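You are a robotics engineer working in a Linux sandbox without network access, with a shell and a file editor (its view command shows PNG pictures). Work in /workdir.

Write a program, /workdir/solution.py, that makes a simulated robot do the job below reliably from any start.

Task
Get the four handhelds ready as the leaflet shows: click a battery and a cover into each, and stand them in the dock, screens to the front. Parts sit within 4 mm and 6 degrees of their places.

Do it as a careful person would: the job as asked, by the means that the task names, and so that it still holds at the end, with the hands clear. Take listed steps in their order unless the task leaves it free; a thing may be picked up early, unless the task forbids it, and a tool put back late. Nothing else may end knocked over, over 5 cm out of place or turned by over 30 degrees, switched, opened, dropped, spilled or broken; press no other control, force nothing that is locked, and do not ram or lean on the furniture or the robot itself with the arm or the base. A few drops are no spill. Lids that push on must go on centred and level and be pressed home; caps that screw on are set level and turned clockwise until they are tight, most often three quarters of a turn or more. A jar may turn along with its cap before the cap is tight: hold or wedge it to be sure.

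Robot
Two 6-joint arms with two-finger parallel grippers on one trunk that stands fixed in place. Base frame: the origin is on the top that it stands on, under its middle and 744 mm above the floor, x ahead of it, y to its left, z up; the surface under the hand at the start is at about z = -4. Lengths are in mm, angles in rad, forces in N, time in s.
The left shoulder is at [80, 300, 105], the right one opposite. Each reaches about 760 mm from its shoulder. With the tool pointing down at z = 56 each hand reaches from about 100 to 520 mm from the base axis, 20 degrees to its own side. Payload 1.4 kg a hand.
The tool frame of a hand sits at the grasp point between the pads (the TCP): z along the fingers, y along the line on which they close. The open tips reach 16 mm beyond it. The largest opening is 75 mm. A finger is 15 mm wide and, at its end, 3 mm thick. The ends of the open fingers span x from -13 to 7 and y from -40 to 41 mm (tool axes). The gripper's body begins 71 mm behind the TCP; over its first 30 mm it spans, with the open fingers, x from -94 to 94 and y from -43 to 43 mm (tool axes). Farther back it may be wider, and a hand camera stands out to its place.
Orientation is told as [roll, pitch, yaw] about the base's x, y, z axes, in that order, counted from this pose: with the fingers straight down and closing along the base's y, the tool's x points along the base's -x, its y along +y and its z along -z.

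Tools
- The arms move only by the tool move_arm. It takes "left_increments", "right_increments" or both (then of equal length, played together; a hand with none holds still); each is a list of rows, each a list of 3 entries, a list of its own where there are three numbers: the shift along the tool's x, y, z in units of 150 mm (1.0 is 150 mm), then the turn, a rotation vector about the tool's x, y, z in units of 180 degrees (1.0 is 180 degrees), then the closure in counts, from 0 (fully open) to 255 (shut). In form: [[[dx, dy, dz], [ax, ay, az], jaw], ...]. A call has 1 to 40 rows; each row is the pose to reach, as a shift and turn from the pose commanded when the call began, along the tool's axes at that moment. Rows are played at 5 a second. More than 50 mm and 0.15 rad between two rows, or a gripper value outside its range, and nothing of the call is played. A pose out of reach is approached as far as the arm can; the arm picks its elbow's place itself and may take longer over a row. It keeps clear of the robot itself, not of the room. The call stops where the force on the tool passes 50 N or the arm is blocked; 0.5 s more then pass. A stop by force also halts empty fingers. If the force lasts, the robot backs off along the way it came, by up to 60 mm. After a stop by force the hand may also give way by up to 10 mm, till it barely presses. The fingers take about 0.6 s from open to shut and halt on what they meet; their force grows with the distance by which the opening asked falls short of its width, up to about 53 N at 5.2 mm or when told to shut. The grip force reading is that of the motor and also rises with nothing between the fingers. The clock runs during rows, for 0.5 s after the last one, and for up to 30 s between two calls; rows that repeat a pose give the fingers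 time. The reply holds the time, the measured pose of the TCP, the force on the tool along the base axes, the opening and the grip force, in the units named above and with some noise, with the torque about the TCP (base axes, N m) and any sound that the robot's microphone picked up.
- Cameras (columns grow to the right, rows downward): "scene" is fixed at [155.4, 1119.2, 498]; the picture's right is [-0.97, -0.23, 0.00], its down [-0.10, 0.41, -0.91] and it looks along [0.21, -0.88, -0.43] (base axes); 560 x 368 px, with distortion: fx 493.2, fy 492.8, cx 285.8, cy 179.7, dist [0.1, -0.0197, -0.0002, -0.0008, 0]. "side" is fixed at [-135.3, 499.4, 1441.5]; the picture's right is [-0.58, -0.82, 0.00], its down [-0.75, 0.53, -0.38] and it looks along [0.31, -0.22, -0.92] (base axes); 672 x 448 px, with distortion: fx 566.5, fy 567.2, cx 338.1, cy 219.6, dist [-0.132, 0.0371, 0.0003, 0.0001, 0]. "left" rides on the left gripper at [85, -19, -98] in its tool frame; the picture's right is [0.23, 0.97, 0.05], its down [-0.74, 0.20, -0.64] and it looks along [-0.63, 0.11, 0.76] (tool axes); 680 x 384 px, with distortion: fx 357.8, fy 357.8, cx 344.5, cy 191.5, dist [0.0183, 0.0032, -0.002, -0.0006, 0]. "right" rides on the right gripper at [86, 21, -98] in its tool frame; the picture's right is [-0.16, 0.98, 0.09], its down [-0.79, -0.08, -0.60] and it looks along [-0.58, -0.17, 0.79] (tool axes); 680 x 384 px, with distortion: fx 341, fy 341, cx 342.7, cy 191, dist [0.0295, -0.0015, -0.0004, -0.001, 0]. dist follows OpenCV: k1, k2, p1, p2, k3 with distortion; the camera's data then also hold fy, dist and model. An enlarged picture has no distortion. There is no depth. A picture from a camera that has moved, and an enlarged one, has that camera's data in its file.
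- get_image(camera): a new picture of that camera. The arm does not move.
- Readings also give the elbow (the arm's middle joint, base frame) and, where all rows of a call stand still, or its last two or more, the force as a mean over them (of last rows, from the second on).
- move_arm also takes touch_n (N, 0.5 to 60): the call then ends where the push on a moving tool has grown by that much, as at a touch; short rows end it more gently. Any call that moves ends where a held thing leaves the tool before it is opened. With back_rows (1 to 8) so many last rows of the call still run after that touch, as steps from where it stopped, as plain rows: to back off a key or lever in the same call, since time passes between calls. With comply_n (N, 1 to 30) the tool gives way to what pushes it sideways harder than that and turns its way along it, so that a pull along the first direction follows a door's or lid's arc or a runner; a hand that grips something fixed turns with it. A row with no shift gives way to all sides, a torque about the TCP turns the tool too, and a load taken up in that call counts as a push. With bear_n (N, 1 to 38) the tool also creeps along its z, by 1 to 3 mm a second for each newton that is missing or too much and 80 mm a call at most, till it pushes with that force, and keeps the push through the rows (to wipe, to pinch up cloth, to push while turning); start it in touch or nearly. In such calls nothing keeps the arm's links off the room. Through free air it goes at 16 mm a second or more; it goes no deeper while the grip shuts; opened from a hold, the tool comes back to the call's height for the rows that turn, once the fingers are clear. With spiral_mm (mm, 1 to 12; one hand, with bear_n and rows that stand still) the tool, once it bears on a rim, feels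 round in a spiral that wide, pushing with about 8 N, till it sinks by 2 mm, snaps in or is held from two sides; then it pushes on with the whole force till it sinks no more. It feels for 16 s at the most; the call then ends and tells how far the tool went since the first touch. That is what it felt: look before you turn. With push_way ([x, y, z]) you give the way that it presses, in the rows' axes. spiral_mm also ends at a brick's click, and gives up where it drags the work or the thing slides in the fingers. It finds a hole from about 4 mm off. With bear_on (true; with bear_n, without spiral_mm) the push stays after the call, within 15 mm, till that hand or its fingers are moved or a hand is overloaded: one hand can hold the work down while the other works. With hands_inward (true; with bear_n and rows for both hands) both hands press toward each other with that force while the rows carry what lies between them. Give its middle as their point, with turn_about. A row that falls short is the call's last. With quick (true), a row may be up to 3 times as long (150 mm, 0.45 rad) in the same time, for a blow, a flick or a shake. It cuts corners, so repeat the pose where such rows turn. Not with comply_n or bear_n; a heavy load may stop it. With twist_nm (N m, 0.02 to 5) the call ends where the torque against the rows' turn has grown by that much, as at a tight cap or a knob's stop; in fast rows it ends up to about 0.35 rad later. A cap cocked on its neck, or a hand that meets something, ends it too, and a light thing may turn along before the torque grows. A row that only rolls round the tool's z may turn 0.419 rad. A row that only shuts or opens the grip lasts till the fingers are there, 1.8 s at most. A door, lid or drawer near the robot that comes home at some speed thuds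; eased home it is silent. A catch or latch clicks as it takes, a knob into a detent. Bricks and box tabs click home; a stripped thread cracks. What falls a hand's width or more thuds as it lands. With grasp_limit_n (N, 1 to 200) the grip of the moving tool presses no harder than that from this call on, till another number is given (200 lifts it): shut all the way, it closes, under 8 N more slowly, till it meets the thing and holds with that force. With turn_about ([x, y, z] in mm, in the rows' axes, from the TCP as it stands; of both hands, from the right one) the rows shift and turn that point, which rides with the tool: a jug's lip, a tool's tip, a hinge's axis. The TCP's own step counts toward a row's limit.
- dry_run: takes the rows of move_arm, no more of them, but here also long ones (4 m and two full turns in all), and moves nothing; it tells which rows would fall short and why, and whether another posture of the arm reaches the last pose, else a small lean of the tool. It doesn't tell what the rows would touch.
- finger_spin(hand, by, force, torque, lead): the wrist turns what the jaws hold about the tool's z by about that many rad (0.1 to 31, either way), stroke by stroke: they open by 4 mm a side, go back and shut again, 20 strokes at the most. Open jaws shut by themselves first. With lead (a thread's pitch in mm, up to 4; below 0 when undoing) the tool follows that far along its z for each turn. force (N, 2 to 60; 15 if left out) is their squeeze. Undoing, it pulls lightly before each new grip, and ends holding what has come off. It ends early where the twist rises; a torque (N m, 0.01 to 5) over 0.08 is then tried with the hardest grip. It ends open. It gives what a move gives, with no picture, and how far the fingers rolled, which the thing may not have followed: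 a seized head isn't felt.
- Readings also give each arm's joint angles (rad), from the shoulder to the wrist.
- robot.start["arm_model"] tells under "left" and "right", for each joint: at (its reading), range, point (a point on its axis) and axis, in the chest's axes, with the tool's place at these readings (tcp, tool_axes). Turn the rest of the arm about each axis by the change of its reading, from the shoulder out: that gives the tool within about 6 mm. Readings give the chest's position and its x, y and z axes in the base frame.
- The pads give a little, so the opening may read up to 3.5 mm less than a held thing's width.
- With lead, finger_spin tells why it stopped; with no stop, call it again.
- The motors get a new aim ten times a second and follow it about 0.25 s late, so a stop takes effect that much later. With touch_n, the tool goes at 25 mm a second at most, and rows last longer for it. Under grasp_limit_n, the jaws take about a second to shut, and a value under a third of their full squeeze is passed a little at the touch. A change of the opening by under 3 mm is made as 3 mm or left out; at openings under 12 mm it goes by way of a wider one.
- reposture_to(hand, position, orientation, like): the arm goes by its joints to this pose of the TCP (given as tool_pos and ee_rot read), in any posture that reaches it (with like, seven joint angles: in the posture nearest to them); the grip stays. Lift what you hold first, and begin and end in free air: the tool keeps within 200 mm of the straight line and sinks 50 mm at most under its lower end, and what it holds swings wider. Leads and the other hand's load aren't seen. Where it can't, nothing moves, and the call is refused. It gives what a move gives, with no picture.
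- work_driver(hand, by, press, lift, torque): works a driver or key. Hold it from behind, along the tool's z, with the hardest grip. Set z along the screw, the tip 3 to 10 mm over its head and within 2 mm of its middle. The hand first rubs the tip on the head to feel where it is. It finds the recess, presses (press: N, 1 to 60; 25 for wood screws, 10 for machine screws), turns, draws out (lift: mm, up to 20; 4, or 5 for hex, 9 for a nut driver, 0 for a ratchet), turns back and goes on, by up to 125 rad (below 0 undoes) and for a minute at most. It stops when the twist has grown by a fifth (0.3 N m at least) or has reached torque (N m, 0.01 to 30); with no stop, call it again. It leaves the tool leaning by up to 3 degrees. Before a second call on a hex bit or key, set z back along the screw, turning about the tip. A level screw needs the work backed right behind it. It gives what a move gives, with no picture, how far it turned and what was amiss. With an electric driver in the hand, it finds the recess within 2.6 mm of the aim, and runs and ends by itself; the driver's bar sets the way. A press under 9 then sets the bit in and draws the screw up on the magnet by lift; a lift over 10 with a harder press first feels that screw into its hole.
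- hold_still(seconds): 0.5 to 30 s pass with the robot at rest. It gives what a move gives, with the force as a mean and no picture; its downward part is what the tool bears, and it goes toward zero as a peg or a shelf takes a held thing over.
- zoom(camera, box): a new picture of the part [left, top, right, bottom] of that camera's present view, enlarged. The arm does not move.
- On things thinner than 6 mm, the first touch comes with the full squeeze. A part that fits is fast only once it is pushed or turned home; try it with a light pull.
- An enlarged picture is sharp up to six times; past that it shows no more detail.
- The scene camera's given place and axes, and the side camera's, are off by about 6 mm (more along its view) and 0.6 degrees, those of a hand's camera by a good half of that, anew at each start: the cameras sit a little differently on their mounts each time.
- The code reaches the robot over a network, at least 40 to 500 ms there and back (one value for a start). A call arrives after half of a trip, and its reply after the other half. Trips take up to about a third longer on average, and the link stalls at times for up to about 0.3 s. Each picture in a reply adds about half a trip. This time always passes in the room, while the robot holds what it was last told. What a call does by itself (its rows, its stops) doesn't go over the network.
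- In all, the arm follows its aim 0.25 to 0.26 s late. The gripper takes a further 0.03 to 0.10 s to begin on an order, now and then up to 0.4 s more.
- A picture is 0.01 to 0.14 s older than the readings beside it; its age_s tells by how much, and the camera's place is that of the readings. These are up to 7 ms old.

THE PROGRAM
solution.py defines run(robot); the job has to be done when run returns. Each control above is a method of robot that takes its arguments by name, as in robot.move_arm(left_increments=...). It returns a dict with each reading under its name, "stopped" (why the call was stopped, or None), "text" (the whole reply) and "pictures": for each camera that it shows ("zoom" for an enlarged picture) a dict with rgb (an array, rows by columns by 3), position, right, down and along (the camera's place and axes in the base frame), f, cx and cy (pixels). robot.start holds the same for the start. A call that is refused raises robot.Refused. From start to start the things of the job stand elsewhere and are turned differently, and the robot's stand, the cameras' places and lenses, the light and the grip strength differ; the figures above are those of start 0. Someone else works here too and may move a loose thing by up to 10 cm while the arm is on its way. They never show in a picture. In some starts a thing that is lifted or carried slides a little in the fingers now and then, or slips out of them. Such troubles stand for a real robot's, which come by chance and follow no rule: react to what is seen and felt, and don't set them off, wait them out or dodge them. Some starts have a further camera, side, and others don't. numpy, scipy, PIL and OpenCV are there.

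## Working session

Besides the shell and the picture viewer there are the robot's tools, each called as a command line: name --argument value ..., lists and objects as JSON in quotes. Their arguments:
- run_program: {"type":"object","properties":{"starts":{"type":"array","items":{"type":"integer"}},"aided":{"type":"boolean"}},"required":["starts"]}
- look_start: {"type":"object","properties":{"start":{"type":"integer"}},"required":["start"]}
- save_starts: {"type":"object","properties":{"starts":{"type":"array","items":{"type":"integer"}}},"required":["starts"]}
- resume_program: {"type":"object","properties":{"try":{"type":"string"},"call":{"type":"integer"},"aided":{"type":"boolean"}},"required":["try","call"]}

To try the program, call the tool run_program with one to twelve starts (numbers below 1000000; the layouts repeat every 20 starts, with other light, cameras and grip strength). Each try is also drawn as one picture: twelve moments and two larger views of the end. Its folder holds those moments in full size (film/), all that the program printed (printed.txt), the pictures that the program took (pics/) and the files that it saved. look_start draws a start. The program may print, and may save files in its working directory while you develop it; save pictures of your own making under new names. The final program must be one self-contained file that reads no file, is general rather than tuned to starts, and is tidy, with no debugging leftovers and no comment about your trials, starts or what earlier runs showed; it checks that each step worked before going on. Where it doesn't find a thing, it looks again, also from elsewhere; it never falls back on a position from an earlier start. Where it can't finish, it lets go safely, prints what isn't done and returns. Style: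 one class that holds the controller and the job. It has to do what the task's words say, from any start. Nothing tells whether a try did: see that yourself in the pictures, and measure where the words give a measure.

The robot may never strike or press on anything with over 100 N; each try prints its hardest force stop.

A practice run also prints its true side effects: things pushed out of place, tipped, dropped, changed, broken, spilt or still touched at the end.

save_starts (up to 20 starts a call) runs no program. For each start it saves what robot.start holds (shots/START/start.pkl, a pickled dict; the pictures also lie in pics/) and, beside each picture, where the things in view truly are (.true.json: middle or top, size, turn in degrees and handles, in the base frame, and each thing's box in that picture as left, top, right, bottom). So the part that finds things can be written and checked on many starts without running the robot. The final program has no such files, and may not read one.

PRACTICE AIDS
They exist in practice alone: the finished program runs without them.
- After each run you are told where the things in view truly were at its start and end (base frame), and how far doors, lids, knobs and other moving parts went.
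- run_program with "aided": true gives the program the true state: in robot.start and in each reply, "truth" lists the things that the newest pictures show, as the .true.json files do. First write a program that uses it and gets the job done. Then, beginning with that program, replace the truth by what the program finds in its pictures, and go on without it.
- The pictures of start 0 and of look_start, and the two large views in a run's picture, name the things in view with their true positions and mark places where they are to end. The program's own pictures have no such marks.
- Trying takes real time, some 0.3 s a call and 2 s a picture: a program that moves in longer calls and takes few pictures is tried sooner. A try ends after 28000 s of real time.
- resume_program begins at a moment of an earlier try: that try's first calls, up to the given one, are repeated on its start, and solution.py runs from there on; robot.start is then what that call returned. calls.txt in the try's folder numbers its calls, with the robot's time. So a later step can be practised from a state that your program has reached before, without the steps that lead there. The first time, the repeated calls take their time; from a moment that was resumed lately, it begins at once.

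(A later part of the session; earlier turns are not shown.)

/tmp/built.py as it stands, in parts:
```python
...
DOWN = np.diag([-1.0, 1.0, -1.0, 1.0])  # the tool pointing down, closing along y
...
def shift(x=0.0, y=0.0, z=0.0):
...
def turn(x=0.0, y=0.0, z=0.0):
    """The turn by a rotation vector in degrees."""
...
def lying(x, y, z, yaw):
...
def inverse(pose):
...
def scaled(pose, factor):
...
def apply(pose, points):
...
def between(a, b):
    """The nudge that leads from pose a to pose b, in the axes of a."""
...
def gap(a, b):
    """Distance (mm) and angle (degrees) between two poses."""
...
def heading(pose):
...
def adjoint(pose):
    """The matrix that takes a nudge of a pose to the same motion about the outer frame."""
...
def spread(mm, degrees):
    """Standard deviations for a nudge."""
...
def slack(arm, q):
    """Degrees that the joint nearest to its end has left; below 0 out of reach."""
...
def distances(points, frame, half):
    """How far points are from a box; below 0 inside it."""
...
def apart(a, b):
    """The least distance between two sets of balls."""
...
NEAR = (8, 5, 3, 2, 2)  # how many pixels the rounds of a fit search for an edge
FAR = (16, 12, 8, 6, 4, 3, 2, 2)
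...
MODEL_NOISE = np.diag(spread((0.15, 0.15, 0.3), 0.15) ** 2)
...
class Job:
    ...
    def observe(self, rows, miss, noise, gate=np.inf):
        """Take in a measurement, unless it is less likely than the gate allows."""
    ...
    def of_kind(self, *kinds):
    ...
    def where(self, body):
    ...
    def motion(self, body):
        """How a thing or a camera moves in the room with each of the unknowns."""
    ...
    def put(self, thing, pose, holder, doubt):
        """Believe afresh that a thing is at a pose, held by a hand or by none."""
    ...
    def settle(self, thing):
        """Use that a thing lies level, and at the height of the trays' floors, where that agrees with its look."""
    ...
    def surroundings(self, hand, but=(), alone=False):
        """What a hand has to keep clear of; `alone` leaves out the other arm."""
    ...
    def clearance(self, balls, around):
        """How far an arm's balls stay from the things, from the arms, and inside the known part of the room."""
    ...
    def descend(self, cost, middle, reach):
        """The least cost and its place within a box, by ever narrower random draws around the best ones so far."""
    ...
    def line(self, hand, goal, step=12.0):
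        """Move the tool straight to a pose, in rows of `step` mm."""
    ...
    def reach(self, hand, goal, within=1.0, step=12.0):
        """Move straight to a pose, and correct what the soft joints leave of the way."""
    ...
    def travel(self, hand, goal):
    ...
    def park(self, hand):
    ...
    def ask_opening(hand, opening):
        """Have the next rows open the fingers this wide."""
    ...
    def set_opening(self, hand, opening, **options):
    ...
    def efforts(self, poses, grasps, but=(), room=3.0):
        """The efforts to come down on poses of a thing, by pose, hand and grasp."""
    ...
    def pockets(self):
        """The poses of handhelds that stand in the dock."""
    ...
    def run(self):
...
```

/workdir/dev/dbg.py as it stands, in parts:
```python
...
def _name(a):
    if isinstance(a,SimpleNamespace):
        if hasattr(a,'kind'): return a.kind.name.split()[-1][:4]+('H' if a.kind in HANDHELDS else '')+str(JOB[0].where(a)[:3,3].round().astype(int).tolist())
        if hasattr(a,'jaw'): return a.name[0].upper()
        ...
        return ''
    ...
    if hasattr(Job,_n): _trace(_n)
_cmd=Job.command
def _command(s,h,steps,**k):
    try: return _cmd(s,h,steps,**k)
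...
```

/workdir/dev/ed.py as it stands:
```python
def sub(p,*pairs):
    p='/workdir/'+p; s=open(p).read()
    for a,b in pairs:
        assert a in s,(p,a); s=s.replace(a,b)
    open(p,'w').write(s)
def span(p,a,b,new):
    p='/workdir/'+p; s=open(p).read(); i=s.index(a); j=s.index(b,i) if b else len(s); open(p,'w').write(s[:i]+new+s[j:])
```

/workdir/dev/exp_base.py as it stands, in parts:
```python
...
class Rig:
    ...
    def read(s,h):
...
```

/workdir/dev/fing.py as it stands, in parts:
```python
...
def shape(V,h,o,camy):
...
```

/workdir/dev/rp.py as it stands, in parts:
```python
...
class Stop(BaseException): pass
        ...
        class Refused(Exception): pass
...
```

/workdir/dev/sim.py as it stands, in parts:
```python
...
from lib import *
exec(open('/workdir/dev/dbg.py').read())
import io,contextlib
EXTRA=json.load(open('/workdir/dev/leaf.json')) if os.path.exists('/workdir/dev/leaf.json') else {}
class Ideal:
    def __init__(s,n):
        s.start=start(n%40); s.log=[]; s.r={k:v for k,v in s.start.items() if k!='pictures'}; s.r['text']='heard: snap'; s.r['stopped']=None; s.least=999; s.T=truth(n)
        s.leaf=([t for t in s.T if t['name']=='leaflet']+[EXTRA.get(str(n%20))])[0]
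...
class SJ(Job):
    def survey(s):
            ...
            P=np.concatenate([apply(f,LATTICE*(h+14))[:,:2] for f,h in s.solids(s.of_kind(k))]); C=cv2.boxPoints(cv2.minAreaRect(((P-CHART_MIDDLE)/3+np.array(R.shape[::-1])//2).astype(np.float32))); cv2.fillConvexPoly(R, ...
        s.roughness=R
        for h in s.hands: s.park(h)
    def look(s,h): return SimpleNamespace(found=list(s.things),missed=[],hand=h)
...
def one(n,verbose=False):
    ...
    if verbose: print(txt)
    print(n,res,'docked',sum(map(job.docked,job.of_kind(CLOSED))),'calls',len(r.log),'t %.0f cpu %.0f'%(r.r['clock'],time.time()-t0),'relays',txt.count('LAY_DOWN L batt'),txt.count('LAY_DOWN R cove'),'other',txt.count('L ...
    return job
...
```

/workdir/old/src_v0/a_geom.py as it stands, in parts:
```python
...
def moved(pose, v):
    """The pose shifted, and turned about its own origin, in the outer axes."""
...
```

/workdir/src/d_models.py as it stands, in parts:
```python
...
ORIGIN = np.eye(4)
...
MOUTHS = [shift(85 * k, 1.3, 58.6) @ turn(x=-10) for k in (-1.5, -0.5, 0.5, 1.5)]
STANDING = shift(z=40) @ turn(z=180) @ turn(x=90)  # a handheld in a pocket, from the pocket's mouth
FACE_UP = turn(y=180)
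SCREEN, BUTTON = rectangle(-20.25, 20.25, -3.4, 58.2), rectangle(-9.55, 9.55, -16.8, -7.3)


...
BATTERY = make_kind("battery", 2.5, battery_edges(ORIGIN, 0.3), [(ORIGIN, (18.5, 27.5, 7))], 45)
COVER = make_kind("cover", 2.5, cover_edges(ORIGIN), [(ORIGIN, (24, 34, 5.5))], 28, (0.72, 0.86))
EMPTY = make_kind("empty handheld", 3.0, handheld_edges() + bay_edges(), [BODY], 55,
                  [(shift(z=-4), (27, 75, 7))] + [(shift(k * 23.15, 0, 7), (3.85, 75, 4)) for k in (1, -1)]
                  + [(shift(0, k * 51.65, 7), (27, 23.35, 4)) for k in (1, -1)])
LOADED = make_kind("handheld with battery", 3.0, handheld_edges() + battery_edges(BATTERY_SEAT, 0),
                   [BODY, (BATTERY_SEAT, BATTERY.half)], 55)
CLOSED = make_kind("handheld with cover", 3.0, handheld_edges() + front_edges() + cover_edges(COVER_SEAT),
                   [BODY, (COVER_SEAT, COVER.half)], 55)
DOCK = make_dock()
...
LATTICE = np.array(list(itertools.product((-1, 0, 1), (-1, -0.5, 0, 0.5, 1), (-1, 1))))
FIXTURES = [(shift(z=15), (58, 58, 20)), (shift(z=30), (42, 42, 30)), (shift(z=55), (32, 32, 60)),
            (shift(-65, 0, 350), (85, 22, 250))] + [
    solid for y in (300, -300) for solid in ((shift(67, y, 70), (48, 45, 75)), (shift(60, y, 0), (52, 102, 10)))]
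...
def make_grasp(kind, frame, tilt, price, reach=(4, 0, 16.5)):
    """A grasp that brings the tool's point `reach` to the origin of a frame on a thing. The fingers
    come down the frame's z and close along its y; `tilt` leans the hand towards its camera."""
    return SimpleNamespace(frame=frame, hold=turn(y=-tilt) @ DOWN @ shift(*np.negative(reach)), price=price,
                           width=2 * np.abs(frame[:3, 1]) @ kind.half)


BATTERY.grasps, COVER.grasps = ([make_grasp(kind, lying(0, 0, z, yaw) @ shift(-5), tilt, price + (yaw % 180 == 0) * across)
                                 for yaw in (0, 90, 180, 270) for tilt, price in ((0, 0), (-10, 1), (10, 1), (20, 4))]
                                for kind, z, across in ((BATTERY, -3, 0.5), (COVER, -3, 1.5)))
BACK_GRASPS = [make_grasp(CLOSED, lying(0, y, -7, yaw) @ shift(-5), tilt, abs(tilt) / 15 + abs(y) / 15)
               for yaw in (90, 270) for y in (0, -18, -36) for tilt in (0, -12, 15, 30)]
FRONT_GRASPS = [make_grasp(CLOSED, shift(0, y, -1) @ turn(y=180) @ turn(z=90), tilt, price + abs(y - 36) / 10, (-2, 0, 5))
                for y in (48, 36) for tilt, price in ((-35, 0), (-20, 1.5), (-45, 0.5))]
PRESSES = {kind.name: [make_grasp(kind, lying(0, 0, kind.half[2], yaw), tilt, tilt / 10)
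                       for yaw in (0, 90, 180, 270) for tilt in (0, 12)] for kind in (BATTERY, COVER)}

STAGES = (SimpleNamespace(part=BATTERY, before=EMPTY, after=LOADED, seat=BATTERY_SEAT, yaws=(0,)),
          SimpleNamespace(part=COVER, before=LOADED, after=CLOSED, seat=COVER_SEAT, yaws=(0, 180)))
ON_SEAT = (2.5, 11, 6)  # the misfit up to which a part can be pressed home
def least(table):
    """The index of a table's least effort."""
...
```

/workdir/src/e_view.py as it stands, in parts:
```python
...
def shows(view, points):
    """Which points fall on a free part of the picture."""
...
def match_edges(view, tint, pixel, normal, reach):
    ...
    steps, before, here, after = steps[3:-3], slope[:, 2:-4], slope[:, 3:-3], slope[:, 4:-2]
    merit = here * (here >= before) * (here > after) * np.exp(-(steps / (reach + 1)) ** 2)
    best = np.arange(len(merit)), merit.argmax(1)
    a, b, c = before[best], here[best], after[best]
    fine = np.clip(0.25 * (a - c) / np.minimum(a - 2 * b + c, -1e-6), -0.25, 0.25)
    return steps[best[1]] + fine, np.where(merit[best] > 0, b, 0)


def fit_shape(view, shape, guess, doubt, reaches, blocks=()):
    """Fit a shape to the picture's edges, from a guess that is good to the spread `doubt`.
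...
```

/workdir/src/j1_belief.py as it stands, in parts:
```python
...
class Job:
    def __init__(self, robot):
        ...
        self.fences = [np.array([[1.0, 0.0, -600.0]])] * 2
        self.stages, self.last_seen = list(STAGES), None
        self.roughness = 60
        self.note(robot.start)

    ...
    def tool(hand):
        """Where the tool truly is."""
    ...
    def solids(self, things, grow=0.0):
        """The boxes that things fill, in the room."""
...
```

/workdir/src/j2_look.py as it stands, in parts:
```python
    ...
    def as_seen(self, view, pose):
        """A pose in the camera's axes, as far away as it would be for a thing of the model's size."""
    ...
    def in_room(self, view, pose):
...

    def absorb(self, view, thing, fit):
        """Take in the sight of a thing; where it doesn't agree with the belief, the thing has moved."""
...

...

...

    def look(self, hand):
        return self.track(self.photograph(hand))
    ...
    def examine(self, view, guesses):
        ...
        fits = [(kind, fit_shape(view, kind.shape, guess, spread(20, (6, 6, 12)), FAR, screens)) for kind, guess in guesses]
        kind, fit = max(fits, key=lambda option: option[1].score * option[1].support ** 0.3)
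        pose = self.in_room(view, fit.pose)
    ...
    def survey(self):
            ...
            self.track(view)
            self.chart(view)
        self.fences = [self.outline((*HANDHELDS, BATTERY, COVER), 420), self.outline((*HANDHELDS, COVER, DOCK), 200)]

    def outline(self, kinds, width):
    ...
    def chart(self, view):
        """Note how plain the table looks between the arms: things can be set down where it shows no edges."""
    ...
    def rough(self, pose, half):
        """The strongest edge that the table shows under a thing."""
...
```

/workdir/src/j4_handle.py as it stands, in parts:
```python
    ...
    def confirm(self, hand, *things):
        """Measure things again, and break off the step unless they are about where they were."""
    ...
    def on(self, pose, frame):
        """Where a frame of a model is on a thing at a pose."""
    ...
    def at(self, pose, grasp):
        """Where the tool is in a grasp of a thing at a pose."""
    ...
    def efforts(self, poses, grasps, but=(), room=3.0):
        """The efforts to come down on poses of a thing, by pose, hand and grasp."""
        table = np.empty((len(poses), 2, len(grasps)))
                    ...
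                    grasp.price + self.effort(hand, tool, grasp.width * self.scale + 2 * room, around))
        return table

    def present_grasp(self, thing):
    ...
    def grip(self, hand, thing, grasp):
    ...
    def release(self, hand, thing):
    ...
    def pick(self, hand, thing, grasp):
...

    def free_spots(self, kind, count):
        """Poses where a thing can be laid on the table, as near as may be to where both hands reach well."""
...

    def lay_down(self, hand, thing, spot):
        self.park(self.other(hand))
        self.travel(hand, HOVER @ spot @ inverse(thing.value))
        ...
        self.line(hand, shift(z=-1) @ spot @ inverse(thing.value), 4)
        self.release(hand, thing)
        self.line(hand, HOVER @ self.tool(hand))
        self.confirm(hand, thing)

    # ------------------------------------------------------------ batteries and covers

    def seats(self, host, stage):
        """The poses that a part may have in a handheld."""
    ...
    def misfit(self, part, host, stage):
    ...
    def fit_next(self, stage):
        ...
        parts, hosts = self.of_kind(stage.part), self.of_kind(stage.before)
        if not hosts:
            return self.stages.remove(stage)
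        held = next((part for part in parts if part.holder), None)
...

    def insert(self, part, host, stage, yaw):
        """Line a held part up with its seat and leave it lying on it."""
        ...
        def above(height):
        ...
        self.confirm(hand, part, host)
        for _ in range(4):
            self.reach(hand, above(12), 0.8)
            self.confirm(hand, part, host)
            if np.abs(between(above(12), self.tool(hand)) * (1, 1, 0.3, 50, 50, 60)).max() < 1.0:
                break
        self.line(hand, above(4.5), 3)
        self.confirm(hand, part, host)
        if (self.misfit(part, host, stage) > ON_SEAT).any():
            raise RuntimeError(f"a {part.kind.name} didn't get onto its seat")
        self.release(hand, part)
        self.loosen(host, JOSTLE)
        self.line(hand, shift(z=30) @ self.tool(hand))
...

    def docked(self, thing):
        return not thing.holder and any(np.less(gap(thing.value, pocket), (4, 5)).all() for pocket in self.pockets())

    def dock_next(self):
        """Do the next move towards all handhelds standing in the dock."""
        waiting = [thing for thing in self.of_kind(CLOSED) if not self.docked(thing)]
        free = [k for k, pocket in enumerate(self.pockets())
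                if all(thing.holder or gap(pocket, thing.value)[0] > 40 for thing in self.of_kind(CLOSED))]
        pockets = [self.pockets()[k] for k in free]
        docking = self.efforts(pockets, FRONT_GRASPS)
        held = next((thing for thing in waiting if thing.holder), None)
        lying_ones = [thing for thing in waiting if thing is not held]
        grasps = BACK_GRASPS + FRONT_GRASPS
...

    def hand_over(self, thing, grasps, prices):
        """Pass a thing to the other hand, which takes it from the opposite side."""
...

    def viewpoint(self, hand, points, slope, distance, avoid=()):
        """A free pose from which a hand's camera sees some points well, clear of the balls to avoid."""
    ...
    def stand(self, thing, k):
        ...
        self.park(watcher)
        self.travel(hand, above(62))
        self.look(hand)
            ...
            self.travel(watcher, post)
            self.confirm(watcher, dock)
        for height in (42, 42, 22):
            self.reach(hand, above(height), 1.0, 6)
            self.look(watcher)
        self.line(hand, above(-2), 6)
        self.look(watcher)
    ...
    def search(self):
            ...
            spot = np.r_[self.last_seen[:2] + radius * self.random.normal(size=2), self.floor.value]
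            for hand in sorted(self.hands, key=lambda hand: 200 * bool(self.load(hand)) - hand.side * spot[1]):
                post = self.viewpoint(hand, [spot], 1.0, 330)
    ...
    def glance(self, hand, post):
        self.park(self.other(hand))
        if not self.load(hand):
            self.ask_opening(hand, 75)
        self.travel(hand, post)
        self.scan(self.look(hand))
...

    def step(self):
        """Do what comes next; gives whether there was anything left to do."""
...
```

```bash
cd /workdir/dev && export OMP_NUM_THREADS=1 OPENBLAS_NUM_THREADS=1 && cat > /tmp/p1.py <<'EOF'
from ed import *
sub('src/d_models.py',("STANDING = shift(z=40)","STANDING = shift(z=43)"))
span('src/j2_look.py','    def absorb(self','    def look(self','''    def absorb(self, view, thing, fit, sure=True):
        """Take in the sight of a thing; where a sure one doesn't agree with the belief, the thing has moved."""
        def agrees():
            pose = self.where(thing)
            guess = self.as_seen(view, pose)
            rows = adjoint(inverse(pose)) @ (self.motion(thing) - self.motion(view.hand.camera))
            rows[:3, self.size.slot] = inverse(guess)[:3, 3:]
            rows[:3] /= self.scale
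            return self.observe(rows, between(guess, fit.pose), fit.noise + MODEL_NOISE, 35)

        if thing.fresh or not agrees():
            if not sure:
                return
            self.put(thing, self.in_room(view, fit.pose), thing.holder, spread(100, 30))
            agrees()
            if not thing.holder:
                self.settle(thing)
        thing.fresh = False
        view.found.append(thing)
        view.points = np.concatenate([view.points, fit.points])

    def track(self, view):
        """Measure the known things in a view, from the top down, and list those that should show but don't."""
        view.found, view.missed, view.points = [], [], np.zeros((0, 3))
        for thing in sorted(self.things, key=lambda thing: -self.where(thing)[2, 3]):
            guess, kind = self.as_seen(view, self.where(thing)), thing.kind
            if shows(view, apply(guess, kind.shape.point)).mean() < 0.15:
                continue
            screens = self.screens(view, [other for other in self.things if other is not thing])
            fit = fit_shape(view, kind.shape, guess, spread(8, 4), NEAR, screens)
            if fit.score < 0.88:
                fit = max(fit, fit_shape(view, kind.shape, guess, spread(8, 4), FAR, screens), key=merit)
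            score = (fit.support - 5) / max(fit.amount, 1)
            if score > kind.scores[0] - 0.13:
                self.absorb(view, thing, fit, score > kind.scores[0])
            elif fit.amount > 1.2 * kind.support and fit.score < 0.4 and not thing.holder:
                view.missed.append(thing)
        return view

''')
sub('src/j2_look.py',("key=lambda option: option[1].score * option[1].support ** 0.3)","key=lambda option: merit(option[1]))"))
s=open('/workdir/src/e_view.py').read()
s=s.replace("    merit = here *","    worth = here *").replace("np.arange(len(merit)), merit.argmax(1)","np.arange(len(worth)), worth.argmax(1)").replace("np.where(merit[best]","np.where(worth[best]")
s+='''

def merit(fit):
    return fit.score * fit.support ** 0.3
'''
open('/workdir/src/e_view.py','w').write(s)
sub('src/j4_handle.py',("above(62)","above(60)"),("(42, 42, 22)","(40, 40, 20)"),("above(-2)","above(-4)"),("(4, 5)).all()","(5, 6)).all()"))
EOF
python - <<'EOF'
import sys; sys.path.insert(0,'/workdir/dev'); exec(open('/tmp/p1.py').read())
EOF
time python sim.py 1 | tail -30
```

```text
#78 t138 PICK R cove[347, -207, 3] g(-90,10,y5)
#83 t147 INSERT cove[347, -207, 51] battH[281, 94, 9]  0
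#88 t156 PRESS cove[281, 94, 24] battH[281, 94, 9] 
#94 t170 PICK L cove[347, -134, 3] g(-90,20,y5)
#99 t179 INSERT cove[347, -134, 51] battH[278, 175, 9]  0
#104 t188 PRESS cove[278, 175, 24] battH[278, 175, 9] 
#109 t198 PICK R cove[266, -205, 3] g(-90,0,y5)
#115 t211 LAY_DOWN R cove[266, -205, 51] [142, 0, 1, 180]
#120 t220 PICK L cove[142, 0, 0] g(90,0,y-5)
#126 t234 INSERT cove[142, 0, 48] battH[284, 241, 9]  1
#131 t243 PRESS cove[284, 241, 24] battH[284, 241, 9] 
#136 t252 PICK R coveH[285, 12, 9] g(90,0,y-5)
#142 t266 HAND_OVER coveH[285, 12, 57]  
#150 t289 STAND coveH[300, 95, 192] 1
#157 t305 PICK L coveH[284, 241, 9] g(-90,0,y5)
#163 t318 HAND_OVER coveH[284, 241, 57]  
#171 t339 HAND_OVER coveH[405, -27, 253]  
Setback: the hands find no place to meet.
#172 t341 HAND_OVER coveH[418, -75, 246]  
Setback: the hands find no place to meet.
#172 t341 HAND_OVER coveH[418, -75, 246]  
Setback: the hands find no place to meet.
#172 t341 HAND_OVER coveH[418, -75, 246]  
Setback: the hands find no place to meet.
#172 t341 HAND_OVER coveH[418, -75, 246]  
Setback: the hands find no place to meet.
#172 t341 HAND_OVER coveH[418, -75, 246]  
Setback: the hands find no place to meet.

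1 ok docked 1 calls 173 t 347 cpu 6 relays 0 1 other 0 overs 8 setbacks 6 leaf 999 
real	0m5.942s
user	0m5.902s
sys	0m0.032s
```

```bash
cd /workdir/dev && export OMP_NUM_THREADS=1 OPENBLAS_NUM_THREADS=1 && cat > /tmp/q.py <<'EOF'
import sys; sys.path.insert(0,'/workdir/dev')
from sim import *
for n in range(20):
    r=Ideal(n); job=r.job=SJ(r); job.n=n
    with contextlib.redirect_stdout(io.StringIO()): job.survey()
    job.things=[t for t in job.things if t.kind in (EMPTY,DOCK)]
    for t in job.things:
        if t.kind is EMPTY: t.kind=CLOSED
    d=job.of_kind(DOCK)[0]
    full=job.efforts(job.pockets(),FRONT_GRASPS).min(2)
    H=job.of_kind(CLOSED); job.things=[d]
    none=job.efforts(job.pockets(),FRONT_GRASPS).min(2)
    print(n,d.value[:2,3].round(),round(heading(d.value)),'H',np.mean([h.value[:2,3] for h in H],0).round(),full.T.round().tolist(),none.T.round().tolist())
EOF
python /tmp/q.py
```

```text
0 [443.  43.] -95 H [271.  48.] [[1.0, 1.0, 1.0, 1.0], [inf, 2.0, 1.0, 1.0]] [[1.0, 1.0, 1.0, 1.0], [inf, 2.0, 1.0, 1.0]]
1 [481. 155.] -96 H [282. 130.] [[1.0, 1.0, 1.0, 1.0], [inf, inf, inf, 1.0]] [[1.0, 1.0, 1.0, 1.0], [inf, inf, inf, 1.0]]
2 [500.  92.] -71 H [291.  49.] [[1.0, 1.0, 1.0, inf], [inf, 2.0, 2.0, 1.0]] [[1.0, 1.0, 1.0, inf], [inf, 2.0, 2.0, 1.0]]
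3 [457.  53.] -89 H [271.  74.] [[1.0, 1.0, 1.0, 2.0], [inf, 2.0, 1.0, 1.0]] [[1.0, 1.0, 1.0, 2.0], [inf, 2.0, 1.0, 1.0]]
4 [470. -53.] -98 H [278. -16.] [[1.0, 1.0, 2.0, inf], [2.0, 1.0, 1.0, 1.0]] [[1.0, 1.0, 2.0, inf], [2.0, 1.0, 1.0, 1.0]]
5 [493.  42.] -88 H [299.  71.] [[1.0, 1.0, 1.0, 2.0], [inf, 2.0, 1.0, 1.0]] [[1.0, 1.0, 1.0, 2.0], [inf, 2.0, 1.0, 1.0]]
6 [410.  54.] -77 H [213.  74.] [[1.0, 1.0, 1.0, 2.0], [2.0, 1.0, 1.0, 1.0]] [[1.0, 1.0, 1.0, 2.0], [2.0, 1.0, 1.0, 1.0]]
7 [453. -46.] -93 H [245. -32.] [[1.0, 1.0, 2.0, inf], [2.0, 1.0, 1.0, 1.0]] [[1.0, 1.0, 2.0, inf], [2.0, 1.0, 1.0, 1.0]]
8 [469.  51.] -104 H [308. 112.] [[1.0, 1.0, 1.0, 1.0], [inf, inf, 1.0, 1.0]] [[1.0, 1.0, 1.0, 1.0], [inf, inf, 1.0, 1.0]]
9 [466.  44.] -88 H [291.  57.] [[1.0, 1.0, 1.0, 2.0], [inf, 2.0, 1.0, 1.0]] [[1.0, 1.0, 1.0, 2.0], [inf, 2.0, 1.0, 1.0]]
10 [471.  98.] -85 H [276. 102.] [[1.0, 1.0, 1.0, 1.0], [inf, 3.0, 1.0, 1.0]] [[1.0, 1.0, 1.0, 1.0], [inf, 3.0, 1.0, 1.0]]
11 [489.   5.] -90 H [323.   6.] [[1.0, 1.0, 2.0, inf], [inf, 2.0, 1.0, 1.0]] [[1.0, 1.0, 2.0, inf], [inf, 2.0, 1.0, 1.0]]
12 [459.  13.] -105 H [242.  25.] [[1.0, 1.0, 1.0, 1.0], [inf, 2.0, 1.0, 1.0]] [[1.0, 1.0, 1.0, 1.0], [inf, 2.0, 1.0, 1.0]]
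13 [424. 186.] -82 H [259. 173.] [[1.0, 1.0, 1.0, 1.0], [inf, inf, 2.0, 1.0]] [[1.0, 1.0, 1.0, 1.0], [inf, inf, 2.0, 1.0]]
14 [451.   0.] -94 H [274.   7.] [[1.0, 1.0, 1.0, 3.0], [inf, 1.0, 1.0, 1.0]] [[1.0, 1.0, 1.0, 3.0], [inf, 1.0, 1.0, 1.0]]
15 [452.  75.] -72 H [238.  50.] [[1.0, 1.0, 1.0, 3.0], [3.0, 1.0, 1.0, 1.0]] [[1.0, 1.0, 1.0, 3.0], [2.0, 1.0, 1.0, 1.0]]
16 [481. 128.] -87 H [274. 138.] [[1.0, 1.0, 1.0, 1.0], [inf, inf, 2.0, 1.0]] [[1.0, 1.0, 1.0, 1.0], [inf, inf, 2.0, 1.0]]
17 [455.  42.] -100 H [249.  44.] [[1.0, 1.0, 1.0, 1.0], [inf, 2.0, 1.0, 1.0]] [[1.0, 1.0, 1.0, 1.0], [inf, 2.0, 1.0, 1.0]]
18 [443. 184.] -76 H [255. 136.] [[1.0, 1.0, 1.0, 1.0], [inf, inf, 2.0, 1.0]] [[1.0, 1.0, 1.0, 1.0], [inf, inf, 2.0, 1.0]]
19 [465.   7.] -91 H [269.  39.] [[1.0, 1.0, 1.0, 3.0], [3.0, 1.0, 1.0, 1.0]] [[1.0, 1.0, 1.0, 2.0], [3.0, 1.0, 1.0, 1.0]]
```

```bash
cd /workdir/dev && export OMP_NUM_THREADS=1 OPENBLAS_NUM_THREADS=1 && cat > /tmp/q.py <<'EOF'
import sys; sys.path.insert(0,'/workdir/dev')
from sim import *
_m=Job.meeting
def m(s,t,g,p):
    r=_m(s,t,g,p); print('MEET',np.round(p,1),[i for i,x in enumerate(g) if x is r[1]],r[0][:3,3].round()); return r
Job.meeting=m
for n in (1,0,5,13):
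    r=Ideal(n); job=r.job=SJ(r); job.n=n; out=io.StringIO()
    with contextlib.redirect_stdout(out): job.run()
    print(n); print('\n'.join(l for l in out.getvalue().split('\n') if 'MEET' in l or ('PICK' in l and 'coveH' in l)))
EOF
python /tmp/q.py
```

```text
1
#136 t252 PICK R coveH[285, 12, 9] g(90,0,y-5)
MEET [1.8 3.4 2.5 0.6 2.2 1.3] [0] [299.  95. 192.]
#157 t305 PICK L coveH[284, 241, 9] g(-90,0,y5)
MEET [100. 100. 100. 100. 100. 100.] [2] [404. -27. 253.]
0
#139 t267 PICK R coveH[263, -76, 11] g(-90,0,y5)
MEET [1.8 3.4 2.5 0.6 2.3 1.3] [5] [354. -76. 159.]
#160 t316 PICK L coveH[278, 182, 11] g(-90,0,y5)
MEET [1.9 3.4 2.7 0.7 2.3 1.4] [5] [302.  80. 167.]
#181 t363 PICK R coveH[268, -6, 11] g(90,0,y-5)
MEET [2.1 3.5 2.8 0.9 2.4 1.6] [0] [ 310. -122.  208.]
#202 t414 PICK L coveH[276, 92, 11] g(-90,0,y5)
MEET [  2.3   3.7 100.    1.1   2.8   2. ] [5] [347.   5. 246.]
5
#138 t256 PICK R coveH[308, -51, 9] g(-90,0,y5)
MEET [1.9 3.4 2.6 0.7 2.2 1.4] [3] [407. -21. 183.]
#159 t305 PICK R coveH[299, 28, 9] g(-90,0,y5)
MEET [2.1 3.7 2.8 0.9 4.3 1.7] [3] [345. -96. 206.]
#180 t353 PICK L coveH[290, 193, 9] g(-90,0,y5)
MEET [2.1 3.5 2.8 0.9 2.4 1.6] [5] [389.   8. 263.]
#201 t402 PICK R coveH[300, 115, 9] g(-90,15,y5)
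MEET [2.1 3.7 2.7 0.9 4.4 1.6] [2] [ 399. -141.  156.]
13
#124 t238 PICK R coveH[274, 53, 10] g(-90,0,y5)
MEET [1.9 3.6 2.5 0.7 2.5 1.3] [5] [336. -97. 200.]
#145 t290 PICK L coveH[240, 294, 10] g(-90,0,y5)
MEET [100.    3.7 100.  100.    2.5 100. ] [4] [305.  13. 248.]
#166 t343 PICK L coveH[252, 213, 10] g(-90,0,y5)
MEET [  2.4   3.6 100.    1.1   2.4 100. ] [3] [248.  98. 252.]
#187 t395 PICK R coveH[269, 133, 10] g(90,15,y-5)
MEET [2.1 3.7 2.7 0.9 2.7 1.6] [3] [262. -79. 253.]
```

```bash
cd /workdir/dev && export OMP_NUM_THREADS=1 OPENBLAS_NUM_THREADS=1 && cp -r ../src ../old/src_0305 && cat > /tmp/p2.py <<'EOF'
from ed import *
# ---- models
span('src/d_models.py','BATTERY.grasps, COVER.grasps','PRESSES =','''BATTERY.grasps, COVER.grasps = (
    [make_grasp(kind, face @ lying(0, 0, -3, yaw) @ shift(-5), tilt, price + (yaw % 180 == 0) * across)
     for face in FACES for yaw in (0, 90, 180, 270) for tilt, price in ((0, 0), (-10, 1), (10, 1), (20, 4))]
    for kind, across in ((BATTERY, 0.5), (COVER, 1.5)))
CLOSED.grasps = [make_grasp(CLOSED, lying(0, y, -7, yaw) @ shift(-5), tilt, abs(tilt) / 15 + abs(y) / 15)
                 for yaw in (90, 270) for y in (0, -18, -36) for tilt in (0, -12, 15, 30)]
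CLOSED.grasps += [make_grasp(CLOSED, FACE_UP @ lying(0, y, 1, 90), tilt, price + abs(y - 36) / 10, (-2, 0, 5))
                  for y in (48, 36) for tilt, price in ((-35, 0), (-20, 1.5), (-45, 0.5))]
''')
sub('src/d_models.py',("FACE_UP = turn(y=180)\n","FACE_UP = turn(y=180)\nFACES = (ORIGIN, FACE_UP)\n"),
  ('''    return SimpleNamespace(frame=frame, hold=turn(y=-tilt) @ DOWN @ shift(*np.negative(reach)), price=price,
                           width=''','''    return SimpleNamespace(frame=frame, hold=turn(y=-tilt) @ DOWN @ shift(*np.negative(reach)), price=price,
                           width='''),
  ('"empty handheld"','"handheld without battery"'))
span('src/j4_handle.py','    def free_spots','    def lay_down','''    def free_spots(self, kind):
        """Poses in which a thing can be laid on the table, as near as may be to where both hands reach well."""
        boxes = self.solids(thing for thing in self.things if not thing.holder) + FIXTURES
        places = [lying(x, y, self.floor.value[0] - 3.5, yaw)
                  for x, y, yaw in itertools.product(range(70, 380, 12), range(-210, 211, 30), range(0, 180, 30))]
        places.sort(key=lambda place: max(self.rough(place, kind.half), 12) + gap(shift(140), place)[0] / 10)
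        chosen = []
        for place in places[:400]:
            body = apply(place, (LATTICE + (0, 0, 1)) * kind.half)
            if len(chosen) < 25 and all(np.greater(gap(place, other), (25, 1)).any() for other in chosen) and all(
                    distances(body, frame, half).min() > 14 for frame, half in boxes):
                chosen.append(place)
        heights = kind.half[2], max(frame[2, 3] + half[2] for frame, half in kind.solids)
        return [self.on(place, lying(0, 0, height, yaw) @ face)
                for place in chosen for yaw in (0, 180) for face, height in zip(FACES, heights)]

''')
span('src/j4_handle.py','    def hand_over','    def viewpoint','')
span('src/j4_handle.py','    def dock_next','    def viewpoint','''    def dock_next(self):
        """Do the next move towards all handhelds standing in the dock."""
        handhelds = self.of_kind(CLOSED)
        self.deliver([thing for thing in handhelds if not self.docked(thing)], [
            SimpleNamespace(poses=[pocket], hosts=[], finish=lambda thing, _, k=k: self.stand(thing, k))
            for k, pocket in enumerate(self.pockets())
            if all(thing.holder or gap(pocket, thing.value)[0] > 10 for thing in handhelds)])

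''')
sub('src/j4_handle.py',('''    # ------------------------------------------------------------ batteries and covers
''','''    def meeting(self, thing, grasp):
        """A pose of a held thing at which the other hand can take it with a grasp, or None."""
        hands = thing.holder, self.other(thing.holder)
        arounds = [self.surroundings(hand, [thing], alone=True) for hand in hands]
        back = inverse(scaled(grasp.frame, self.scale))

        def framed(place):
            return shift(*place[:3]) @ turn(x=90 * hands[0].side) @ turn(*place[3:5]) @ turn(z=place[5])

        def cost(place):
            frame = framed(place)
            tools = frame @ back @ inverse(thing.value), frame @ grasp.hold
            joints = [(h, self.joints(hands[h], shift(*frame[:3, 2] * away) @ tools[h]))
                      for h, away in ((0, 0), (1, 0), (0, -50), (1, 50))]
            spare = min(slack(hands[h].arm, q) for h, q in joints)
            if spare < 6:
                return 1000 - spare
            balls = [self.balls(hands[h], q, 75, self.load(hands[h])) for h, q in joints]
            room = np.min([self.clearance(some, arounds[h]) for some, (h, _) in zip(balls, joints)], axis=0)
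            room = min(*(room - (20, 15, 0)), 5 * (apart(balls[0][-len(balls[1]):], balls[1]) - 7))
            return 500 - room if room < 0 else 200 / spare + 60 / (room + 10) + place[2] / 25

        value, place = self.descend(cost, (290, 0, 190, 0, 0, 0), (120, 160, 90, 45, 45, 180))
        return framed(place) @ back if value < 400 else None

    def hand_over(self, thing, pose, grasp):
        """Pass a thing to the other hand, which takes it from the opposite side."""
        giver = thing.holder
        taker = self.other(giver)
        away = shift(*(self.on(pose, grasp.frame)[:3, 2] * 50))
        self.park(taker)
        self.travel(giver, pose @ inverse(thing.value))
        self.look(giver)
        self.ask_opening(taker, 75)
        self.travel(taker, away @ self.at(self.where(thing), grasp))
        for share in (0.55, 0):
            self.look(taker)
            self.reach(taker, scaled(away, share) @ self.at(self.where(thing), grasp), 1.2)
        self.grip(taker, thing, grasp)
        taker.retreat, giver.retreat = None, inverse(away) @ self.tool(giver)
        self.set_opening(giver, 75)
        self.line(giver, giver.retreat)
        self.look(giver)
        self.look(taker)
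        self.park(giver)

    def deliver(self, things, goals):
        """Do the next move towards one of the things at each goal: a pick, a last move, a pass to the other
        hand, which turns the grasp over, or a rest on the table, after which either hand can grasp anew."""
        things = sorted(things, key=lambda thing: not thing.holder)
        kind, holder = things[0].kind, things[0].holder
        grasps, spots = kind.grasps + ([self.present_grasp(things[0])] if holder else []), self.free_spots(kind)
        new = np.where(np.arange(len(grasps)) < len(kind.grasps), 0, np.inf)
        sides = [(grasp.frame @ grasp.hold)[2, 2] for grasp in grasps]
        picking = self.efforts([self.where(thing) for thing in things], grasps) + new
        laying = self.efforts(spots, grasps) + 0.03 * np.arange(len(spots))[:, None, None]
        if holder:
            picking[0] = np.inf
            picking[0, int(holder.side < 0), -1] = -1000
        if not goals:
            return self.lay_down(things[0], spots[least(laying + picking[0])[0]])
        ending = np.array([self.efforts(goal.poses, grasps, goal.hosts) for goal in goals])
        passing = (ending.min(1) + new)[:, ::-1, None] + np.where(np.outer(sides, sides) < 0, 15, np.inf)
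        onward = np.minimum(ending.min(1), passing.min(3))
        resting = laying + (laying + onward[:, None] + new).min((2, 3), keepdims=True) + 20
        total = picking[:, None] + np.minimum(onward, resting.min(1))
        pairs = zip(*linear_sum_assignment(np.minimum(total.min((2, 3)), 500)))
        t, k = min(pairs, key=lambda pair: total[pair].min())
        if holder and total[t, k].min() > 0:
            return self.deliver(things, [])
        h, g = least(total[t, k])
        if not holder:
            return self.pick(self.hands[h], things[t], grasps[g])
        if ending[k, :, h, g].min() < total[t, k, h, g] + 1001:
            return goals[k].finish(things[t], ending[k, :, h, g].argmin())
        for other in np.argsort(passing[k, h, g])[:6]:
            pose = self.meeting(things[t], grasps[other]) if passing[k, h, g, other] < resting[k, :, h, g].min() else None
            if pose is not None:
                return self.hand_over(things[t], pose, grasps[other])
        return self.lay_down(things[t], spots[least(resting[k, :, h, g])[0]])

    # ------------------------------------------------------------ batteries and covers
'''),("    def lay_down(self, hand, thing, spot):\n","    def lay_down(self, thing, spot):\n        hand = thing.holder\n"))
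span('src/j4_handle.py','        if not hosts:\n','    def insert','''        if not any(part.holder for part in parts):
            if not hosts:
                return self.stages.remove(stage)
            for part, host in itertools.product(parts, hosts):
                if (self.misfit(part, host, stage) < ON_SEAT).all():
                    return self.press(part, host, stage)
        return self.deliver(parts, [
            SimpleNamespace(poses=self.seats(host, stage), hosts=[host],
                            finish=lambda part, yaw, host=host: self.insert(part, host, stage, yaw)) for host in hosts])

''')
span('src/j4_handle.py','        for height in (40, 40, 20):','        self.release(hand, thing)\n        self.line(hand, self.tool(hand) @','''        for _ in range(4):
            self.reach(hand, above(40), 1.0, 6)
            self.look(watcher)
            if self.off_pocket(thing, k)[[0, 2]].max() < 1.2:
                break
        for height in (18, -4):
            self.line(hand, above(height), 5)
            self.look(watcher)
            if (self.off_pocket(thing, k) > (4, max(height, 0) + 9, 4)).any():
                raise RuntimeError("a handheld didn't go into its pocket")
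''')
sub('src/j4_handle.py',('''    def docked(self''','''    def off_pocket(self, thing, k):
        """How far a handheld's foot is from the bottom of a pocket: across, upward and to the rear."""
        foot = (0, -CLOSED.half[1] * self.scale, 0)
        return np.abs(apply(inverse(self.pockets()[k]) @ self.where(thing), foot) - foot)

    def docked(self'''),
('''            self.confirm(watcher, dock)
''','''            self.confirm(watcher, dock)
        else:
            watcher = hand
'''),
("key=lambda hand: 200 * bool(self.load(hand)) - hand.side * spot[1]","key=lambda hand: -hand.side * spot[1]"),
('''        if not self.load(hand):
            self.ask_opening(hand, 75)
        self.travel(hand, post)''','''        self.ask_opening(hand, 75)
        self.travel(hand, post)'''))
span('src/j4_handle.py','    def step(self)',None,'''    def undone(self):
        """What is still to be done, in words."""
        closed = self.of_kind(CLOSED)
        counts = {"have no battery": len(closed + self.of_kind(LOADED)), "have no cover": len(closed),
                  "aren't in the dock": sum(map(self.docked, closed))}
        return [f"{4 - count} of the handhelds {lack}" for lack, count in counts.items() if count < 4]

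    def work(self):
        """Go on with the job from whatever state it is in."""
        self.back_off()
        if not self.surveyed:
            self.survey()
        while self.stages or self.undone():
            if self.missing() and not any(map(self.load, self.hands)):
                self.search()
            elif self.stages:
                self.fit_next(self.stages[0])
            else:
                self.dock_next()

    def leave(self):
        """Lay down what the hands hold and bring them to rest."""
        self.back_off()
        for load in filter(None, map(self.load, self.hands)):
            self.deliver([load], [])
        for hand in self.random.permutation(self.hands):
            self.park(hand)

    def persist(self, action, tries):
        for _ in range(tries):
            try:
                return action()
            except (RuntimeError, self.robot.Refused) as why:
                print(f"Setback: {why}.")
                self.setbacks += 1

    def run(self):
        self.persist(self.work, 25)
        self.persist(self.leave, 4)
        print(f"Not done: {'; '.join(self.undone())}." if self.undone() else "All four handhelds stand in the dock.")
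''')
sub('src/j1_belief.py',("        self.stages, self.last_seen = list(STAGES), None\n","        self.stages, self.last_seen, self.surveyed, self.setbacks = list(STAGES), None, False, 0\n"))
sub('src/j2_look.py',("            self.chart(view)\n","            self.chart(view)\n        self.surveyed = True\n"))
sub('src/j4_handle.py',("""        return table
""","""        return table + self.random.uniform(0, self.setbacks / 3, table.shape)
"""),('''by pose, hand and grasp."""''','''by pose, hand and grasp. Setbacks blur them,
        so that other ways get their turn."""'''))
sub('dev/sim.py',("        s.roughness=R\n","        s.roughness=R; s.surveyed=True\n"),("txt.count('LAY_DOWN L batt'),txt.count('LAY_DOWN R cove'),'other',txt.count('LAY_DOWN')-txt.count('LAY_DOWN L batt')-txt.count('LAY_DOWN R cove')","txt.count('LAY_DOWN batt['),txt.count('LAY_DOWN cove['),txt.count('LAY_DOWN coveH'),'blind',txt.count('NOVIEW')"),("class Ideal:\n","class Ideal:\n    class Refused(Exception): pass\n"))
sub('dev/dbg.py',("_cmd=Job.command\n","""_vp=Job.viewpoint
def _viewpoint(s,*a,**k):
    r=_vp(s,*a,**k)
    if r is None: print('NOVIEW',a[0].name)
    return r
Job.viewpoint=_viewpoint
_cmd=Job.command
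"""),("a.kind.name.split()[-1][:4]+","('empt' if a.kind is EMPTY else a.kind.name.split()[-1][:4])+"))
EOF
python - <<'EOF'
import sys; sys.path.insert(0,'/workdir/dev'); exec(open('/tmp/p2.py').read())
EOF
time python sim.py 1 | tail -22; (python sim.py $(seq 0 9) 20 21 22 23 24 > /tmp/a.txt & python sim.py $(seq 10 19) 25 26 27 28 29 > /tmp/b.txt; wait); cat /tmp/a.txt /tmp/b.txt
```

```text
#88 t156 PRESS cove[281, 94, 24] battH[281, 94, 9] 
#94 t171 PICK L cove[254, -124, 3] g(-90,10,y5)
#99 t179 INSERT cove[254, -124, 51] battH[284, 241, 9]  0
#104 t188 PRESS cove[284, 241, 24] battH[284, 241, 9] 
#109 t197 PICK L cove[347, -134, 3] g(-90,20,y5)
#114 t206 INSERT cove[347, -134, 51] battH[278, 175, 9]  0
#119 t215 PRESS cove[278, 175, 24] battH[278, 175, 9] 
#124 t225 PICK R coveH[285, 12, 9] g(90,0,y-5)
#130 t239 HAND_OVER coveH[285, 12, 57] [336, 75, 145, 3] g(90,-35,y48)
#138 t262 STAND coveH[336, 75, 145] 1
#145 t278 PICK L coveH[284, 241, 9] g(-90,0,y5)
#151 t291 HAND_OVER coveH[284, 241, 57] [327, 78, 157, 171] g(90,-35,y36)
#159 t310 STAND coveH[327, 77, 157] 3
#166 t328 PICK R coveH[281, 94, 9] g(-90,0,y5)
#172 t340 HAND_OVER coveH[281, 94, 57] [301, -88, 171, 11] g(90,-35,y36)
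#180 t359 STAND coveH[301, -88, 171] 2
#187 t375 PICK R coveH[278, 175, 9] g(-90,30,y5)
#193 t388 HAND_OVER coveH[278, 175, 57] [349, -143, 101, 9] g(90,-35,y36)
#201 t407 STAND coveH[349, -143, 101] 0
All four handhelds stand in the dock.

1 ok docked 4 calls 211 t 439 cpu 24 relays 0 0 0 blind 0 overs 4 setbacks 0 leaf 999 
0 ok docked 4 calls 225 t 468 cpu 24 relays 0 1 0 blind 0 overs 4 setbacks 0 leaf 999 
1 ok docked 4 calls 211 t 439 cpu 25 relays 0 0 0 blind 0 overs 4 setbacks 0 leaf 999 
2 ok docked 4 calls 225 t 479 cpu 27 relays 0 1 0 blind 0 overs 4 setbacks 0 leaf 999 
3 ok docked 4 calls 225 t 479 cpu 27 relays 0 1 0 blind 0 overs 4 setbacks 0 leaf 38 55
4 ok docked 4 calls 217 t 446 cpu 24 relays 0 0 0 blind 0 overs 4 setbacks 0 leaf 115 37
5 ok docked 4 calls 225 t 475 cpu 26 relays 0 1 0 blind 0 overs 4 setbacks 0 leaf 999 
6 ValueError('zero-size array to reduction operation minimum which has no identity') docked 0 calls 130 t 252 cpu 11 relays 0 0 0 blind 0 overs 0 setbacks 0 leaf 999 
7 ok docked 4 calls 215 t 446 cpu 23 relays 0 0 0 blind 0 overs 4 setbacks 0 leaf 72 189
8 ok docked 4 calls 217 t 480 cpu 26 relays 0 0 0 blind 0 overs 4 setbacks 0 leaf 999 
9 ok docked 4 calls 224 t 472 cpu 28 relays 0 1 0 blind 0 overs 4 setbacks 0 leaf 999 
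20 ok docked 4 calls 227 t 493 cpu 29 relays 0 1 0 blind 0 overs 4 setbacks 0 leaf 999 
21 ok docked 4 calls 224 t 472 cpu 28 relays 0 0 1 blind 0 overs 4 setbacks 0 leaf 999 
22 ok docked 4 calls 224 t 477 cpu 27 relays 0 1 0 blind 0 overs 4 setbacks 0 leaf 999 
23 ok docked 4 calls 227 t 497 cpu 30 relays 0 1 0 blind 0 overs 4 setbacks 0 leaf 40 21
24 ok docked 4 calls 213 t 428 cpu 24 relays 0 0 0 blind 0 overs 4 setbacks 0 leaf 108 55
10 ok docked 4 calls 215 t 454 cpu 23 relays 0 0 0 blind 0 overs 4 setbacks 0 leaf 999 
11 ok docked 4 calls 214 t 458 cpu 24 relays 0 0 0 blind 0 overs 4 setbacks 0 leaf 61 163
12 ok docked 4 calls 215 t 472 cpu 26 relays 0 0 0 blind 0 overs 4 setbacks 0 leaf 15 1
13 ok docked 4 calls 223 t 481 cpu 26 relays 0 0 1 blind 0 overs 4 setbacks 0 leaf 999 
14 ok docked 4 calls 215 t 453 cpu 24 relays 0 0 0 blind 0 overs 4 setbacks 0 leaf 64 147
15 ok docked 4 calls 215 t 464 cpu 25 relays 0 0 0 blind 0 overs 4 setbacks 0 leaf 3 1
16 ok docked 4 calls 213 t 456 cpu 24 relays 0 0 0 blind 0 overs 4 setbacks 0 leaf 999 
17 ok docked 4 calls 215 t 456 cpu 28 relays 0 0 0 blind 0 overs 4 setbacks 0 leaf 32 1
18 ok docked 4 calls 211 t 465 cpu 25 relays 0 0 0 blind 0 overs 4 setbacks 0 leaf 999 
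19 ok docked 4 calls 215 t 469 cpu 27 relays 0 0 0 blind 0 overs 4 setbacks 0 leaf 35 38
25 ok docked 4 calls 226 t 471 cpu 28 relays 0 1 0 blind 0 overs 4 setbacks 0 leaf 999 
26 ValueError('zero-size array to reduction operation minimum which has no identity') docked 0 calls 130 t 260 cpu 12 relays 0 0 0 blind 0 overs 0 setbacks 0 leaf 999 
27 ok docked 4 calls 214 t 437 cpu 24 relays 0 0 0 blind 0 overs 4 setbacks 0 leaf 72 167
28 ok docked 4 calls 213 t 443 cpu 26 relays 0 0 0 blind 0 overs 4 setbacks 0 leaf 999 
29 ok docked 4 calls 224 t 468 cpu 27 relays 0 1 0 blind 0 overs 4 setbacks 0 leaf 999 
real	0m24.583s
user	0m24.526s
sys	0m0.032s
```

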